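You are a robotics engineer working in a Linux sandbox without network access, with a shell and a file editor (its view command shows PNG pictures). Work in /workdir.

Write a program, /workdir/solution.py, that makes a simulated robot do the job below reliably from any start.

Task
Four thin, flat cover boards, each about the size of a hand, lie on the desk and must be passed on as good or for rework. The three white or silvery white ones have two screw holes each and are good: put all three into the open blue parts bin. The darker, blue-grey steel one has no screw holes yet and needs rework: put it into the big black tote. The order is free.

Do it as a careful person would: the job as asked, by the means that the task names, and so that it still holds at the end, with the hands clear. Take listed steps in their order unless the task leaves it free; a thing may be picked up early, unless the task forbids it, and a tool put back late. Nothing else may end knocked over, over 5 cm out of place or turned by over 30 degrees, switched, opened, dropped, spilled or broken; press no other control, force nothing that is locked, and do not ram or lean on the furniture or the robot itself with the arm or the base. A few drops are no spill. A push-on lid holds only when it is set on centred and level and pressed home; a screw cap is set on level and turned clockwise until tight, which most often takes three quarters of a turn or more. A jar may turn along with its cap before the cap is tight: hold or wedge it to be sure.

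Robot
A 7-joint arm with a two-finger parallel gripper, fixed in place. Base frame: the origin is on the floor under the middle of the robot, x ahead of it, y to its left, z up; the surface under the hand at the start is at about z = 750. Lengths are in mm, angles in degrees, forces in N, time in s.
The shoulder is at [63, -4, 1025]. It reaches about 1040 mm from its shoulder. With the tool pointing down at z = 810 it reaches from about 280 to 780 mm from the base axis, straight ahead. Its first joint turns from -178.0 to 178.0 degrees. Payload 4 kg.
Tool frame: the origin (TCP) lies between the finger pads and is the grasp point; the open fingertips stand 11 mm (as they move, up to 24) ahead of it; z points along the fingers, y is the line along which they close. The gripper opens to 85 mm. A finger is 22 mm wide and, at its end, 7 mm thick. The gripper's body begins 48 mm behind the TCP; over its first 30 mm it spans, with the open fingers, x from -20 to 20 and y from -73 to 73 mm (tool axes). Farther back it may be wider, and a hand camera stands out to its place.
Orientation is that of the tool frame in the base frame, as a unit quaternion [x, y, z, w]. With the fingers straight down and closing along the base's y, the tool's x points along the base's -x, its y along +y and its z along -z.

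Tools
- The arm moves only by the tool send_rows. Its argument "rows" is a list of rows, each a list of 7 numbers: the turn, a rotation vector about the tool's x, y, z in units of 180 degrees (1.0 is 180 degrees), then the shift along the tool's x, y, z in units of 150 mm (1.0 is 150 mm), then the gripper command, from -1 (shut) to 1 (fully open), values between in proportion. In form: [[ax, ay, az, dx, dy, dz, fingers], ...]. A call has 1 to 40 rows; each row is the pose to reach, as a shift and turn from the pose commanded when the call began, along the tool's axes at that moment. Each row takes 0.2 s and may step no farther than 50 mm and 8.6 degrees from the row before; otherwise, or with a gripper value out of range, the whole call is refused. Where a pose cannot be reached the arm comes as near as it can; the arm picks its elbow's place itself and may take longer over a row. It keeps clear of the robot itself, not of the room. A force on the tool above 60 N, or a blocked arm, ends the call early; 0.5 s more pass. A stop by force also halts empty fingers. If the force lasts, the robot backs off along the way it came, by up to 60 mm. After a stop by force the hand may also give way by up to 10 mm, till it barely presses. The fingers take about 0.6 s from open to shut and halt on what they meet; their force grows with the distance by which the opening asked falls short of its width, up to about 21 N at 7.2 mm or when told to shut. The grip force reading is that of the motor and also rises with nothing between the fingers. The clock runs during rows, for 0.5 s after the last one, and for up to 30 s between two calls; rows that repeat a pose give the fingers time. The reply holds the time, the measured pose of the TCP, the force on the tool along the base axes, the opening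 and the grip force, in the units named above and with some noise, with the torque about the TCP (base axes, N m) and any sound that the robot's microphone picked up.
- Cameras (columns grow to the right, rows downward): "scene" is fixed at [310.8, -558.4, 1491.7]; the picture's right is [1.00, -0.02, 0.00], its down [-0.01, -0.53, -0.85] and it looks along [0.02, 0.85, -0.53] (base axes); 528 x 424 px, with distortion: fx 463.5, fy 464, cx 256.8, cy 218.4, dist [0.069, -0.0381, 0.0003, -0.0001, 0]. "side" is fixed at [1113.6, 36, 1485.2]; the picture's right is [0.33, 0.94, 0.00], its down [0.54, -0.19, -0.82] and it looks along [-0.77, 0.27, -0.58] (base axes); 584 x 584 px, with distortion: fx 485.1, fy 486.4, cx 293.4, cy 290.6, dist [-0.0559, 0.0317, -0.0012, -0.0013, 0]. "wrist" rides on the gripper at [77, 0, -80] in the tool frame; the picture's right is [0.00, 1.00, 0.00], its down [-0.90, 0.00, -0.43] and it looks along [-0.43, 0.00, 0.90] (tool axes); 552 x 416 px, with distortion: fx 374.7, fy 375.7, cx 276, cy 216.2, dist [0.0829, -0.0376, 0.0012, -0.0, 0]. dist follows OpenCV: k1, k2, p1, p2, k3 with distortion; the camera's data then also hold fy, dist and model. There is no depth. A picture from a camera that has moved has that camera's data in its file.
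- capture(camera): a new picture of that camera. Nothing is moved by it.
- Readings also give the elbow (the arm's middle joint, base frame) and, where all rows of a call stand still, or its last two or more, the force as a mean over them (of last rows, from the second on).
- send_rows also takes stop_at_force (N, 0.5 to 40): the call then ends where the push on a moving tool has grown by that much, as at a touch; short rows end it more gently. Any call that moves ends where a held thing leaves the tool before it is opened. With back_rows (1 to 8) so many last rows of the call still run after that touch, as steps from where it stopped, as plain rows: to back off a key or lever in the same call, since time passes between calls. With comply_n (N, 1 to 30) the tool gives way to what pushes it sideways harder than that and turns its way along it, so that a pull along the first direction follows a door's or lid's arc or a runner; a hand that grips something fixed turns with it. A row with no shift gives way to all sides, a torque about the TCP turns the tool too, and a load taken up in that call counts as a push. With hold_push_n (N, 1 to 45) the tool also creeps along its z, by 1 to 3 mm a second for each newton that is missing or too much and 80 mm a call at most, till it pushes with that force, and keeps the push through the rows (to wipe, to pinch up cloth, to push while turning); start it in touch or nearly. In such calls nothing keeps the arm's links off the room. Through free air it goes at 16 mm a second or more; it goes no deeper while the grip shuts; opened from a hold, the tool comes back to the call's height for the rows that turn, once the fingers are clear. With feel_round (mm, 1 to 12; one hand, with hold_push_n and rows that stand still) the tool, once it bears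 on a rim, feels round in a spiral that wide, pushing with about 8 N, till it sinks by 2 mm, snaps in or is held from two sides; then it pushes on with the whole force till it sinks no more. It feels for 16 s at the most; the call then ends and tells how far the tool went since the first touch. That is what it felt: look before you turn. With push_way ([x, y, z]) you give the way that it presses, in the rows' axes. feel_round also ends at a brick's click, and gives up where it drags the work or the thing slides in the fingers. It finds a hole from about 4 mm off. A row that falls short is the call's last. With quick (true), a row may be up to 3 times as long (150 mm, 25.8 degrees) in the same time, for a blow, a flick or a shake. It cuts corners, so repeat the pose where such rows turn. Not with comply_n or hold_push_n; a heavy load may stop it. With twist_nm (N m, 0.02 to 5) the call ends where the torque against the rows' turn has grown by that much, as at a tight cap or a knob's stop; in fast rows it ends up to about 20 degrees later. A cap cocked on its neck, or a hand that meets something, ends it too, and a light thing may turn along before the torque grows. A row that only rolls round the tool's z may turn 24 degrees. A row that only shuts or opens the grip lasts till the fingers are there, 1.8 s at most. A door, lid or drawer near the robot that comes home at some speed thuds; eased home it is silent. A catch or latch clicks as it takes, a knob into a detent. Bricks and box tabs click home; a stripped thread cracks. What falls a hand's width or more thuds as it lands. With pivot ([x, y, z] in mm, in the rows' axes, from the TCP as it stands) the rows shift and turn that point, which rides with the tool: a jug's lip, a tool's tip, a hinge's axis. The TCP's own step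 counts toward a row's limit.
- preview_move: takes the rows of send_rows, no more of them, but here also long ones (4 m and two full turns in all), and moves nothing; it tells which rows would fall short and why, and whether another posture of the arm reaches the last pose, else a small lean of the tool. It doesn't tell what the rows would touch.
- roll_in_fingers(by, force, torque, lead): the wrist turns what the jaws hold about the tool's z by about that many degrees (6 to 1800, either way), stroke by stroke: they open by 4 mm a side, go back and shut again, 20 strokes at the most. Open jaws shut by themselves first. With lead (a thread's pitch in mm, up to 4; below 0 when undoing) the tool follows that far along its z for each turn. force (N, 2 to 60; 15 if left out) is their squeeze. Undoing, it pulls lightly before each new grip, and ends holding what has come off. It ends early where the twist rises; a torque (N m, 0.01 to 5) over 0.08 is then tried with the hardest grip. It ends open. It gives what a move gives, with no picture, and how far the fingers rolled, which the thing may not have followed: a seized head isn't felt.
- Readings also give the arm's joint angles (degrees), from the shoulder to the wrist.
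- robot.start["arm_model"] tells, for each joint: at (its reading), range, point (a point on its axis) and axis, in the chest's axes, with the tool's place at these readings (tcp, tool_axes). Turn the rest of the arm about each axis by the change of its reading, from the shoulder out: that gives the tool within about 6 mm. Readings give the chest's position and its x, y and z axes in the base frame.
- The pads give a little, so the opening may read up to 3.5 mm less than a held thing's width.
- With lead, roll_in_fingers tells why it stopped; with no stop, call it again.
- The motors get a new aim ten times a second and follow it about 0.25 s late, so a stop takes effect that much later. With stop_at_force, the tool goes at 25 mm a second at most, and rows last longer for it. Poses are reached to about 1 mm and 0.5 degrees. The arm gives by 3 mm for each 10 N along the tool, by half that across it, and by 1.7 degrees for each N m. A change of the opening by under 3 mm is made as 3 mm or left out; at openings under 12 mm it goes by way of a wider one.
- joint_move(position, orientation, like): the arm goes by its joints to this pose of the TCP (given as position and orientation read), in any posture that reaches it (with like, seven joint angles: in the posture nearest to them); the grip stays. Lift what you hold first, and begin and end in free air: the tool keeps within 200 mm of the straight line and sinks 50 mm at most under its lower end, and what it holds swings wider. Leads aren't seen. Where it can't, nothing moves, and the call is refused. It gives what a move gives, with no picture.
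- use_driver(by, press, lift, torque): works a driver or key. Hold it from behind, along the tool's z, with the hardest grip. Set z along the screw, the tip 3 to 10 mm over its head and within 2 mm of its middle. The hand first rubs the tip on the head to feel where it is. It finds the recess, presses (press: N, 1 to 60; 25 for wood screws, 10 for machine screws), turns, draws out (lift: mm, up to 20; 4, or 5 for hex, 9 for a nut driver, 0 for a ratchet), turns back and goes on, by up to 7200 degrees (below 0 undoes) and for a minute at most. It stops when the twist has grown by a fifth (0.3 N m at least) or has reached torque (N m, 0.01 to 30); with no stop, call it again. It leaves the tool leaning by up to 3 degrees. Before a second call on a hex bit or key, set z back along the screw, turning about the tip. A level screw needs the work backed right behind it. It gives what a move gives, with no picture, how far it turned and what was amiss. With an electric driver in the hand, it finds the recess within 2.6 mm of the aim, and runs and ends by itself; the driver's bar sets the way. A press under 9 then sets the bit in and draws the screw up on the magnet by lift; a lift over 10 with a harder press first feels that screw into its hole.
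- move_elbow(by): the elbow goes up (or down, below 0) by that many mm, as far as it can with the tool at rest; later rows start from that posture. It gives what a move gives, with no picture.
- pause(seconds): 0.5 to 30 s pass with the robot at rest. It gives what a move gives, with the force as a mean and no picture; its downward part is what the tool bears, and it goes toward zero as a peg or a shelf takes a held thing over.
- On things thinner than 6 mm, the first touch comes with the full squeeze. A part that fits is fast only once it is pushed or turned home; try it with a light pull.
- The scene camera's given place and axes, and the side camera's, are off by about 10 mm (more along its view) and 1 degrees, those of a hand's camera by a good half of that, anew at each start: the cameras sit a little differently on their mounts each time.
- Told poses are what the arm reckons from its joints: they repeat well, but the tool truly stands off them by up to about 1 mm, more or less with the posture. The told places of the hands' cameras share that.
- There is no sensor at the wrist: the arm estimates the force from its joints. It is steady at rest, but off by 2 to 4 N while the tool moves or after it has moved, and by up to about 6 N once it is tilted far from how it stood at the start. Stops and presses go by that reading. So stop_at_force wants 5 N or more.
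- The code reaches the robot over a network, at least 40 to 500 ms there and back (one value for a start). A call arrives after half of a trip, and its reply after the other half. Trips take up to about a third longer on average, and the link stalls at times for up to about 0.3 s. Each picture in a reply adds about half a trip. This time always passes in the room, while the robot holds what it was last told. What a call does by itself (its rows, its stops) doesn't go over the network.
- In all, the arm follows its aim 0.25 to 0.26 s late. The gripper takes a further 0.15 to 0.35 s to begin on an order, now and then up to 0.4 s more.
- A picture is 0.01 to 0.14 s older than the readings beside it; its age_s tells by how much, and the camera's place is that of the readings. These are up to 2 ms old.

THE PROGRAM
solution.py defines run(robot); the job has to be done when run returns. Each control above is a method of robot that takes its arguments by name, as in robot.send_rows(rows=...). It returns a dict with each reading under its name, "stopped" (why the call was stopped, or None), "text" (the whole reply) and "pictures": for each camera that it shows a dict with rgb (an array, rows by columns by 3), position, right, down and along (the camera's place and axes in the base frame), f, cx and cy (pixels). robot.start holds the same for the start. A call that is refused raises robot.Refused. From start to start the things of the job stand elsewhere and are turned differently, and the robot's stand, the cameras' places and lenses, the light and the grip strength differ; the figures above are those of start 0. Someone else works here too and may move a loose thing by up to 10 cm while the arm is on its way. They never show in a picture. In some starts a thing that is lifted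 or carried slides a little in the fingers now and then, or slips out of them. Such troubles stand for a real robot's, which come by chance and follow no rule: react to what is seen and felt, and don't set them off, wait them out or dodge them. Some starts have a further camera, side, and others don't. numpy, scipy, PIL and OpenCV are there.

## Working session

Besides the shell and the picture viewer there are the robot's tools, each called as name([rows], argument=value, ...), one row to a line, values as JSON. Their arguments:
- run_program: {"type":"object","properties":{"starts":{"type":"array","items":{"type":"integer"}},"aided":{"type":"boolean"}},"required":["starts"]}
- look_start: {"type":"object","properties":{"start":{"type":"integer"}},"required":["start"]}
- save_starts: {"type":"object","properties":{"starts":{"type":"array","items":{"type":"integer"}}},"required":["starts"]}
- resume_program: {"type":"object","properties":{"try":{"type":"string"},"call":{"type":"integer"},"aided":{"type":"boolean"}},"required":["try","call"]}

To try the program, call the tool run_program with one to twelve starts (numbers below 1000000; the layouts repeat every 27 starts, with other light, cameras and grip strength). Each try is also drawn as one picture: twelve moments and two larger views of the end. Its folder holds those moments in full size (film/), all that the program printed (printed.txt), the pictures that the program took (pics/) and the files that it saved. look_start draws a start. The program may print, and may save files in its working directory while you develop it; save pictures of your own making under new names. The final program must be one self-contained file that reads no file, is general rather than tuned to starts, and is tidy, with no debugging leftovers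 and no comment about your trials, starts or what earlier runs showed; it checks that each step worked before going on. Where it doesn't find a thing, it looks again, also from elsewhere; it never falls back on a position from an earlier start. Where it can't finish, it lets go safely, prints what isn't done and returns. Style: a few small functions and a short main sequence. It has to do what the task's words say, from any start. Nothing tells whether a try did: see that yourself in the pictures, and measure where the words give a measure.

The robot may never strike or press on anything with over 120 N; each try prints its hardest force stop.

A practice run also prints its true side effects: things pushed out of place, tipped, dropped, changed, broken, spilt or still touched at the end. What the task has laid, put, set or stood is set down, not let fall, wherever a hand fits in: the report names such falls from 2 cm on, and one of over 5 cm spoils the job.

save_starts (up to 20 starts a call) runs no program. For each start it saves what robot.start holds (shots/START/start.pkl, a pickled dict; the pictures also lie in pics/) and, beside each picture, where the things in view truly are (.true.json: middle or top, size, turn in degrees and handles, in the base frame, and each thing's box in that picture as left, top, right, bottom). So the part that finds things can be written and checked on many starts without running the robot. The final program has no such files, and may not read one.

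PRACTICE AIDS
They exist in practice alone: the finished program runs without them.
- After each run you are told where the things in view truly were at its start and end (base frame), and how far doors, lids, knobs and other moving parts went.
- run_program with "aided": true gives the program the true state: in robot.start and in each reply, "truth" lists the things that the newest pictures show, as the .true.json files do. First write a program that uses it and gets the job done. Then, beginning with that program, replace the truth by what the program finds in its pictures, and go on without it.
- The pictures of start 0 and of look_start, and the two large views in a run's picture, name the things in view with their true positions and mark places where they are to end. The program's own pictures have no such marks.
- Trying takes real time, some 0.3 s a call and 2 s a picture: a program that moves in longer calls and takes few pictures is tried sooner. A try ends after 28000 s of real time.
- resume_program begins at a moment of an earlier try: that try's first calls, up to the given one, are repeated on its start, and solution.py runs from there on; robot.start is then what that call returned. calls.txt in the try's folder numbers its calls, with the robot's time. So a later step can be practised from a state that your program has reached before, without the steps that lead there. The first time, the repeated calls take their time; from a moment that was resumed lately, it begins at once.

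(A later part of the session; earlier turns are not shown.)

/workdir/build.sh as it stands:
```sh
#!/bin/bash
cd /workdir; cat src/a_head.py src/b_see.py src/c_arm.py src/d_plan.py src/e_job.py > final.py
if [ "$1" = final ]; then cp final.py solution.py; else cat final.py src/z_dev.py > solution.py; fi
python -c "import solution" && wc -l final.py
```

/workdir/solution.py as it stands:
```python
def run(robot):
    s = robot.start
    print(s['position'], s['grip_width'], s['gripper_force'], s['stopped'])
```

resume_program(try="033_start4007", call=34)

```text
start 4007: the program ran to its end; ended at 97 s after 0 calls; force stops 0; side effects: blank is still touched; picture: runs/036_start4007/film.png
truly, at the start (base frame, mm): blank cover plate middle [334.0, 375.0, 752.0], turned 58.0 degrees; cover plates bin middle [689.0, 265.0, 795.0], turned -135.0 degrees; steel blank plate middle [359.0, 475.0, 751.0], turned 137.0 degrees; black storage tote middle [39.0, 739.0, 835.0], turned -132.0 degrees; blank cover plate middle [523.0, 406.0, 752.0], turned 74.0 degrees; blank cover plate middle [445.0, 229.0, 752.0], turned -162.0 degrees; purple cordless drill chuck middle [519.0, 185.0, 943.0], turned to -0.0 degrees (shut 0.0, open 360.0); purple cordless drill direction switch middle [602.0, 116.0, 975.0], turned to 20.0 degrees (shut -20.0, open 20.0); purple cordless drill trigger middle [571.0, 142.0, 901.0], slid to -0.0 (shut 0.0, open 8.0); purple cordless drill middle [585.0, 130.0, 883.0], turned -130.0 degrees
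truly, at the end (base frame, mm): blank cover plate middle [334.0, 375.0, 752.0], turned 58.0 degrees; cover plates bin middle [689.0, 265.0, 795.0], turned -135.0 degrees; steel blank plate middle [358.0, 475.0, 778.0], turned 137.0 degrees; black storage tote middle [39.0, 739.0, 835.0], turned -132.0 degrees; blank cover plate middle [523.0, 406.0, 752.0], turned 74.0 degrees; blank cover plate middle [445.0, 229.0, 752.0], turned -162.0 degrees; heat shrink sleeve middle [241.0, 555.0, 752.0], turned -81.0 degrees; heat shrink sleeve middle [229.0, 539.0, 752.0], turned -77.0 degrees; heat shrink sleeve middle [217.0, 523.0, 752.0], turned -73.0 degrees; heat shrink sleeve middle [205.0, 506.0, 752.0], turned -69.0 degrees; black test lead middle [230.0, 580.0, 752.0]; heat shrink sleeve middle [186.0, 599.0, 752.0], turned -55.0 degrees; heat shrink sleeve middle [174.0, 583.0, 752.0], turned -51.0 degrees; heat shrink sleeve middle [198.0, 615.0, 752.0], turned -59.0 degrees; heat shrink sleeve middle [162.0, 566.0, 752.0], turned -47.0 degrees; test lead probe middle [261.0, 670.0, 753.0], turned 15.0 degrees
truly, parts that move: purple cordless drill chuck turns from 0 (shut) to 360 (open) degrees: -0 at the start, -0 to -0 on the way, -0 at the end; purple cordless drill direction switch turns from -20 (shut) to 20 (open) degrees: 20 at the start, 20 to 20 on the way, 20 at the end; purple cordless drill trigger slides from 0 (shut) to 8 (open) mm: -0 at the start, -0 to -0 on the way, -0 at the end; telephone one key slides from 0 (shut) to 3 (open) mm: -0 at the start, -0 to -0 on the way, -0 at the end; telephone four key slides from 0 (shut) to 3 (open) mm: -0 at the start, -0 to -0 on the way, -0 at the end; telephone seven key slides from 0 (shut) to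 3 (open) mm: -0 at the start, -0 to -0 on the way, -0 at the end; telephone two key slides from 0 (shut) to 3 (open) mm: -0 at the start, -0 to -0 on the way, -0 at the end; telephone five key slides from 0 (shut) to 3 (open) mm: -0 at the start, -0 to -0 on the way, -0 at the end
[383.0, 452.4, 792.6] 70.0 35.5 None
```

resume_program(try="035_start4013", call=115)

```text
start 4013: the program ran to its end; ended at 305 s after 0 calls; force stops 0; side effects: cover is still touched; picture: runs/037_start4013/film.png
truly, at the start (base frame, mm): blank cover plate middle [304.0, 406.0, 752.0], turned -134.0 degrees; cover plates bin middle [725.0, 301.0, 795.0], turned -135.0 degrees; steel blank plate middle [422.0, 525.0, 751.0], turned -172.0 degrees; black storage tote middle [74.0, 774.0, 835.0], turned -132.0 degrees; blank cover plate middle [494.0, 432.0, 752.0], turned -46.0 degrees; blank cover plate middle [510.0, 257.0, 752.0], turned 177.0 degrees; purple cordless drill chuck middle [555.0, 221.0, 943.0], turned to -0.0 degrees (shut 0.0, open 360.0); purple cordless drill direction switch middle [638.0, 151.0, 975.0], turned to 20.0 degrees (shut -20.0, open 20.0); purple cordless drill trigger middle [607.0, 177.0, 901.0], slid to -0.0 (shut 0.0, open 8.0)
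truly, at the end (base frame, mm): blank cover plate middle [726.0, 301.0, 761.0], turned -136.0 degrees; cover plates bin middle [725.0, 301.0, 795.0], turned -135.0 degrees; steel blank plate middle [75.0, 778.0, 758.0], turned 137.0 degrees; black storage tote middle [74.0, 774.0, 835.0], turned -132.0 degrees; blank cover plate middle [727.0, 302.0, 756.0], turned -136.0 degrees; blank cover plate middle [410.0, 340.0, 779.0], turned 178.0 degrees; purple cordless drill chuck middle [555.0, 221.0, 943.0], turned to -0.0 degrees (shut 0.0, open 360.0); drill battery pack middle [618.0, 168.0, 772.0], turned -130.0 degrees; purple cordless drill middle [620.0, 166.0, 883.0], turned -130.0 degrees; heat shrink sleeve middle [240.0, 542.0, 752.0], turned -69.0 degrees; heat shrink sleeve middle [252.0, 558.0, 752.0], turned -73.0 degrees; heat shrink sleeve middle [264.0, 574.0, 752.0], turned -77.0 degrees; heat shrink sleeve middle [276.0, 590.0, 752.0], turned -81.0 degrees; purple cordless drill direction switch middle [638.0, 151.0, 975.0], turned to 20.0 degrees (shut -20.0, open 20.0); black test lead middle [265.0, 615.0, 752.0]; heat shrink sleeve middle [185.0, 586.0, 752.0], turned -43.0 degrees
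truly, parts that move: purple cordless drill chuck turns from 0 (shut) to 360 (open) degrees: -0 at the start, -0 to -0 on the way, -0 at the end; purple cordless drill direction switch turns from -20 (shut) to 20 (open) degrees: 20 at the start, 20 to 20 on the way, 20 at the end; purple cordless drill trigger slides from 0 (shut) to 8 (open) mm: -0 at the start, -0 to -0 on the way, -0 at the end; telephone one key slides from 0 (shut) to 3 (open) mm: -0 at the start, -0 to -0 on the way, -0 at the end; telephone four key slides from 0 (shut) to 3 (open) mm: -0 at the start, -0 to -0 on the way, -0 at the end; telephone seven key slides from 0 (shut) to 3 (open) mm: -0 at the start, -0 to -0 on the way, -0 at the end; stubby impact driver chuck turns from 0 (shut) to 360 (open) degrees: -0 at the start, -0 to -0 on the way, -0 at the end; monitor power key slides from 0 (shut) to 3 (open) mm: -0 at the start, -0 to -0 on the way, -0 at the end
[408.4, 308.7, 793.1] 69.9 24.0 None
```

resume_program(try="035_start4016", call=81)

```text
start 4016: the program ran to its end; ended at 198 s after 0 calls; force stops 0; side effects: cover is still touched; picture: runs/038_start4016/film.png
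truly, at the start (base frame, mm): blank cover plate middle [278.0, 261.0, 752.0], turned 50.0 degrees; cover plates bin middle [689.0, 195.0, 795.0], turned -135.0 degrees; steel blank plate middle [358.0, 428.0, 751.0], turned 78.0 degrees; black storage tote middle [39.0, 668.0, 835.0], turned -132.0 degrees; blank cover plate middle [504.0, 385.0, 752.0], turned -40.0 degrees; blank cover plate middle [426.0, 264.0, 752.0], turned 38.0 degrees; purple cordless drill chuck middle [519.0, 114.0, 943.0], turned to -0.0 degrees (shut 0.0, open 360.0); purple cordless drill direction switch middle [602.0, 45.0, 975.0], turned to 20.0 degrees (shut -20.0, open 20.0); purple cordless drill trigger middle [571.0, 71.0, 901.0], slid to -0.0 (shut 0.0, open 8.0); purple cordless drill middle [585.0, 60.0, 883.0], turned -130.0 degrees; drill battery pack middle [582.0, 62.0, 772.0], turned -130.0 degrees
truly, at the end (base frame, mm): blank cover plate middle [278.0, 261.0, 752.0], turned 50.0 degrees; cover plates bin middle [689.0, 195.0, 795.0], turned -135.0 degrees; steel blank plate middle [30.0, 677.0, 758.0], turned 138.0 degrees; black storage tote middle [39.0, 668.0, 835.0], turned -132.0 degrees; blank cover plate middle [691.0, 195.0, 756.0], turned -135.0 degrees; blank cover plate middle [426.0, 264.0, 779.0], turned 38.0 degrees; heat shrink sleeve middle [205.0, 436.0, 752.0], turned -69.0 degrees; heat shrink sleeve middle [217.0, 452.0, 752.0], turned -73.0 degrees; heat shrink sleeve middle [229.0, 468.0, 752.0], turned -77.0 degrees; heat shrink sleeve middle [241.0, 484.0, 752.0], turned -81.0 degrees; purple cordless drill chuck middle [519.0, 114.0, 943.0], turned to -0.0 degrees (shut 0.0, open 360.0); black test lead middle [230.0, 509.0, 752.0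]; drill battery pack middle [582.0, 62.0, 772.0], turned -130.0 degrees; purple cordless drill trigger middle [571.0, 71.0, 901.0], slid to -0.0 (shut 0.0, open 8.0); purple cordless drill middle [585.0, 60.0, 883.0], turned -130.0 degrees; heat shrink sleeve middle [150.0, 479.0, 752.0], turned -43.0 degrees
truly, parts that move: purple cordless drill chuck turns from 0 (shut) to 360 (open) degrees: -0 at the start, -0 to -0 on the way, -0 at the end; purple cordless drill direction switch turns from -20 (shut) to 20 (open) degrees: 20 at the start, 20 to 20 on the way, 20 at the end; purple cordless drill trigger slides from 0 (shut) to 8 (open) mm: -0 at the start, -0 to -0 on the way, -0 at the end; telephone one key slides from 0 (shut) to 3 (open) mm: -0 at the start, -0 to -0 on the way, -0 at the end; telephone four key slides from 0 (shut) to 3 (open) mm: -0 at the start, -0 to -0 on the way, -0 at the end; telephone two key slides from 0 (shut) to 3 (open) mm: -0 at the start, -0 to -0 on the way, -0 at the end; telephone seven key slides from 0 (shut) to 3 (open) mm: -0 at the start, -0 to -0 on the way, -0 at the end; telephone five key slides from 0 (shut) to 3 (open) mm: -0 at the start, -0 to -0 on the way, -0 at the end
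[405.5, 290.9, 793.1] 70.0 26.0 None
```

resume_program(try="035_start4020", call=73)

```text
start 4020: the program ran to its end; ended at 169 s after 0 calls; force stops 0; side effects: none; picture: runs/039_start4020/film.png
truly, at the start (base frame, mm): blank cover plate middle [342.0, 366.0, 752.0], turned 133.0 degrees; cover plates bin middle [760.0, 265.0, 795.0], turned -135.0 degrees; steel blank plate middle [488.0, 530.0, 751.0], turned -45.0 degrees; black storage tote middle [109.0, 739.0, 835.0], turned -132.0 degrees; blank cover plate middle [520.0, 386.0, 752.0], turned 20.0 degrees; blank cover plate middle [479.0, 236.0, 752.0], turned -36.0 degrees; purple cordless drill chuck middle [590.0, 185.0, 943.0], turned to -0.0 degrees (shut 0.0, open 360.0); purple cordless drill direction switch middle [673.0, 116.0, 975.0], turned to 20.0 degrees (shut -20.0, open 20.0); purple cordless drill middle [655.0, 130.0, 883.0], turned -130.0 degrees
truly, at the end (base frame, mm): blank cover plate middle [767.0, 268.0, 756.0], turned 45.0 degrees; cover plates bin middle [760.0, 265.0, 795.0], turned -135.0 degrees; steel blank plate middle [111.0, 741.0, 758.0], turned 137.0 degrees; black storage tote middle [109.0, 739.0, 835.0], turned -132.0 degrees; blank cover plate middle [521.0, 386.0, 752.0], turned 20.0 degrees; blank cover plate middle [479.0, 236.0, 752.0], turned -36.0 degrees; purple cordless drill chuck middle [590.0, 185.0, 943.0], turned to -0.0 degrees (shut 0.0, open 360.0); drill battery pack middle [653.0, 132.0, 772.0], turned -130.0 degrees; purple cordless drill middle [655.0, 130.0, 883.0], turned -130.0 degrees; heat shrink sleeve middle [300.0, 539.0, 752.0], turned -77.0 degrees; heat shrink sleeve middle [288.0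, 523.0, 752.0], turned -73.0 degrees; heat shrink sleeve middle [312.0, 555.0, 752.0], turned -81.0 degrees; heat shrink sleeve middle [276.0, 506.0, 752.0], turned -69.0 degrees; black test lead middle [301.0, 580.0, 752.0]; purple cordless drill direction switch middle [673.0, 116.0, 975.0], turned to 20.0 degrees (shut -20.0, open 20.0); camera monitor middle [769.0, 493.0, 1000.0], turned -45.0 degrees
truly, parts that move: purple cordless drill chuck turns from 0 (shut) to 360 (open) degrees: -0 at the start, -0 to -0 on the way, -0 at the end; purple cordless drill direction switch turns from -20 (shut) to 20 (open) degrees: 20 at the start, 20 to 20 on the way, 20 at the end; stubby impact driver chuck turns from 0 (shut) to 360 (open) degrees: -0 at the start, -0 to -0 on the way, -0 at the end; telephone one key slides from 0 (shut) to 3 (open) mm: -0 at the start, -0 to -0 on the way, -0 at the end; telephone two key slides from 0 (shut) to 3 (open) mm: -0 at the start, -0 to -0 on the way, -0 at the end; telephone four key slides from 0 (shut) to 3 (open) mm: -0 at the start, -0 to -0 on the way, -0 at the end; telephone three key slides from 0 (shut) to 3 (open) mm: -0 at the start, -0 to -0 on the way, -0 at the end; telephone five key slides from 0 (shut) to 3 (open) mm: -0 at the start, -0 to -0 on the way, -0 at the end
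[533.4, 355.9, 792.6] 60.8 0.6 None
```

resume_program(try="035_start4021", call=80)

```text
start 4021: the program ran to its end; ended at 204 s after 0 calls; force stops 0; side effects: cover is still touched; picture: runs/040_start4021/film.png
truly, at the start (base frame, mm): blank cover plate middle [250.0, 364.0, 752.0], turned -122.0 degrees; cover plates bin middle [689.0, 265.0, 795.0], turned -135.0 degrees; steel blank plate middle [371.0, 482.0, 751.0], turned -99.0 degrees; black storage tote middle [39.0, 739.0, 835.0], turned -132.0 degrees; blank cover plate middle [556.0, 417.0, 752.0], turned -138.0 degrees; blank cover plate middle [414.0, 296.0, 752.0], turned -14.0 degrees; purple cordless drill chuck middle [519.0, 185.0, 943.0], turned to -0.0 degrees (shut 0.0, open 360.0); purple cordless drill direction switch middle [602.0, 116.0, 975.0], turned to 20.0 degrees (shut -20.0, open 20.0); purple cordless drill middle [585.0, 130.0, 883.0], turned -130.0 degrees; camera monitor middle [698.0, 493.0, 1000.0], turned -45.0 degrees; drill battery pack middle [582.0, 132.0, 772.0], turned -130.0 degrees
truly, at the end (base frame, mm): blank cover plate middle [690.0, 264.0, 756.0], turned -134.0 degrees; cover plates bin middle [690.0, 266.0, 795.0], turned -135.0 degrees; steel blank plate middle [36.0, 738.0, 758.0], turned 138.0 degrees; black storage tote middle [39.0, 739.0, 835.0], turned -132.0 degrees; blank cover plate middle [556.0, 417.0, 752.0], turned -138.0 degrees; blank cover plate middle [413.0, 295.0, 779.0], turned -14.0 degrees; purple cordless drill chuck middle [519.0, 185.0, 943.0], turned to -0.0 degrees (shut 0.0, open 360.0); drill battery pack middle [582.0, 132.0, 772.0], turned -130.0 degrees; purple cordless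 drill middle [585.0, 130.0, 883.0], turned -130.0 degrees; heat shrink sleeve middle [205.0, 506.0, 752.0], turned -69.0 degrees; heat shrink sleeve middle [217.0, 523.0, 752.0], turned -73.0 degrees; heat shrink sleeve middle [229.0, 539.0, 752.0], turned -77.0 degrees; heat shrink sleeve middle [241.0, 555.0, 752.0], turned -81.0 degrees; black test lead middle [230.0, 580.0, 752.0]; purple cordless drill direction switch middle [602.0, 116.0, 975.0], turned to 20.0 degrees (shut -20.0, open 20.0); heat shrink sleeve middle [150.0, 550.0, 752.0], turned -43.0 degrees
truly, parts that move: purple cordless drill chuck turns from 0 (shut) to 360 (open) degrees: -0 at the start, -0 to -0 on the way, -0 at the end; purple cordless drill direction switch turns from -20 (shut) to 20 (open) degrees: 20 at the start, 20 to 20 on the way, 20 at the end; telephone one key slides from 0 (shut) to 3 (open) mm: -0 at the start, -0 to -0 on the way, -0 at the end; telephone four key slides from 0 (shut) to 3 (open) mm: -0 at the start, -0 to -0 on the way, -0 at the end; telephone seven key slides from 0 (shut) to 3 (open) mm: -0 at the start, -0 to -0 on the way, -0 at the end; telephone two key slides from 0 (shut) to 3 (open) mm: -0 at the start, -0 to -0 on the way, -0 at the end; stubby impact driver chuck turns from 0 (shut) to 360 (open) degrees: -0 at the start, -0 to -0 on the way, -0 at the end; monitor power key slides from 0 (shut) to 3 (open) mm: -0 at the start, -0 to -0 on the way, -0 at the end
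[420.2, 326.0, 793.3] 70.0 26.5 None
```

```bash
cd /workdir; ./build.sh final; md5sum solution.py runs/033_start4000/solution.py runs/035_start4023/solution.py; grep -nE "^(import|from) " solution.py; grep -nE "open\(|truth|pickle|DEV" solution.py; tail -12 solution.py
```

```text
1037 final.py
26ee5a0eb67515f2c2af8d35c995e5e9  solution.py
26ee5a0eb67515f2c2af8d35c995e5e9  runs/033_start4000/solution.py
26ee5a0eb67515f2c2af8d35c995e5e9  runs/035_start4023/solution.py
6:from contextlib import suppress
7:from dataclasses import dataclass, replace
8:from itertools import combinations, product
10:import cv2
11:import numpy as np
12:from numpy.linalg import norm
13:from scipy.optimize import least_squares
14:from scipy.spatial.transform import Rotation, Slerp
                print(f'Not done: {count} board(s) not seen into the {HOLDERS[good][0]}.')


def run(robot):
    job = Job(robot)
    try:
        if job.survey():
            job.sort()
    except robot.Refused as refusal:
        print('The robot refused a move:', refusal)
    finally:
        job.finish()
```

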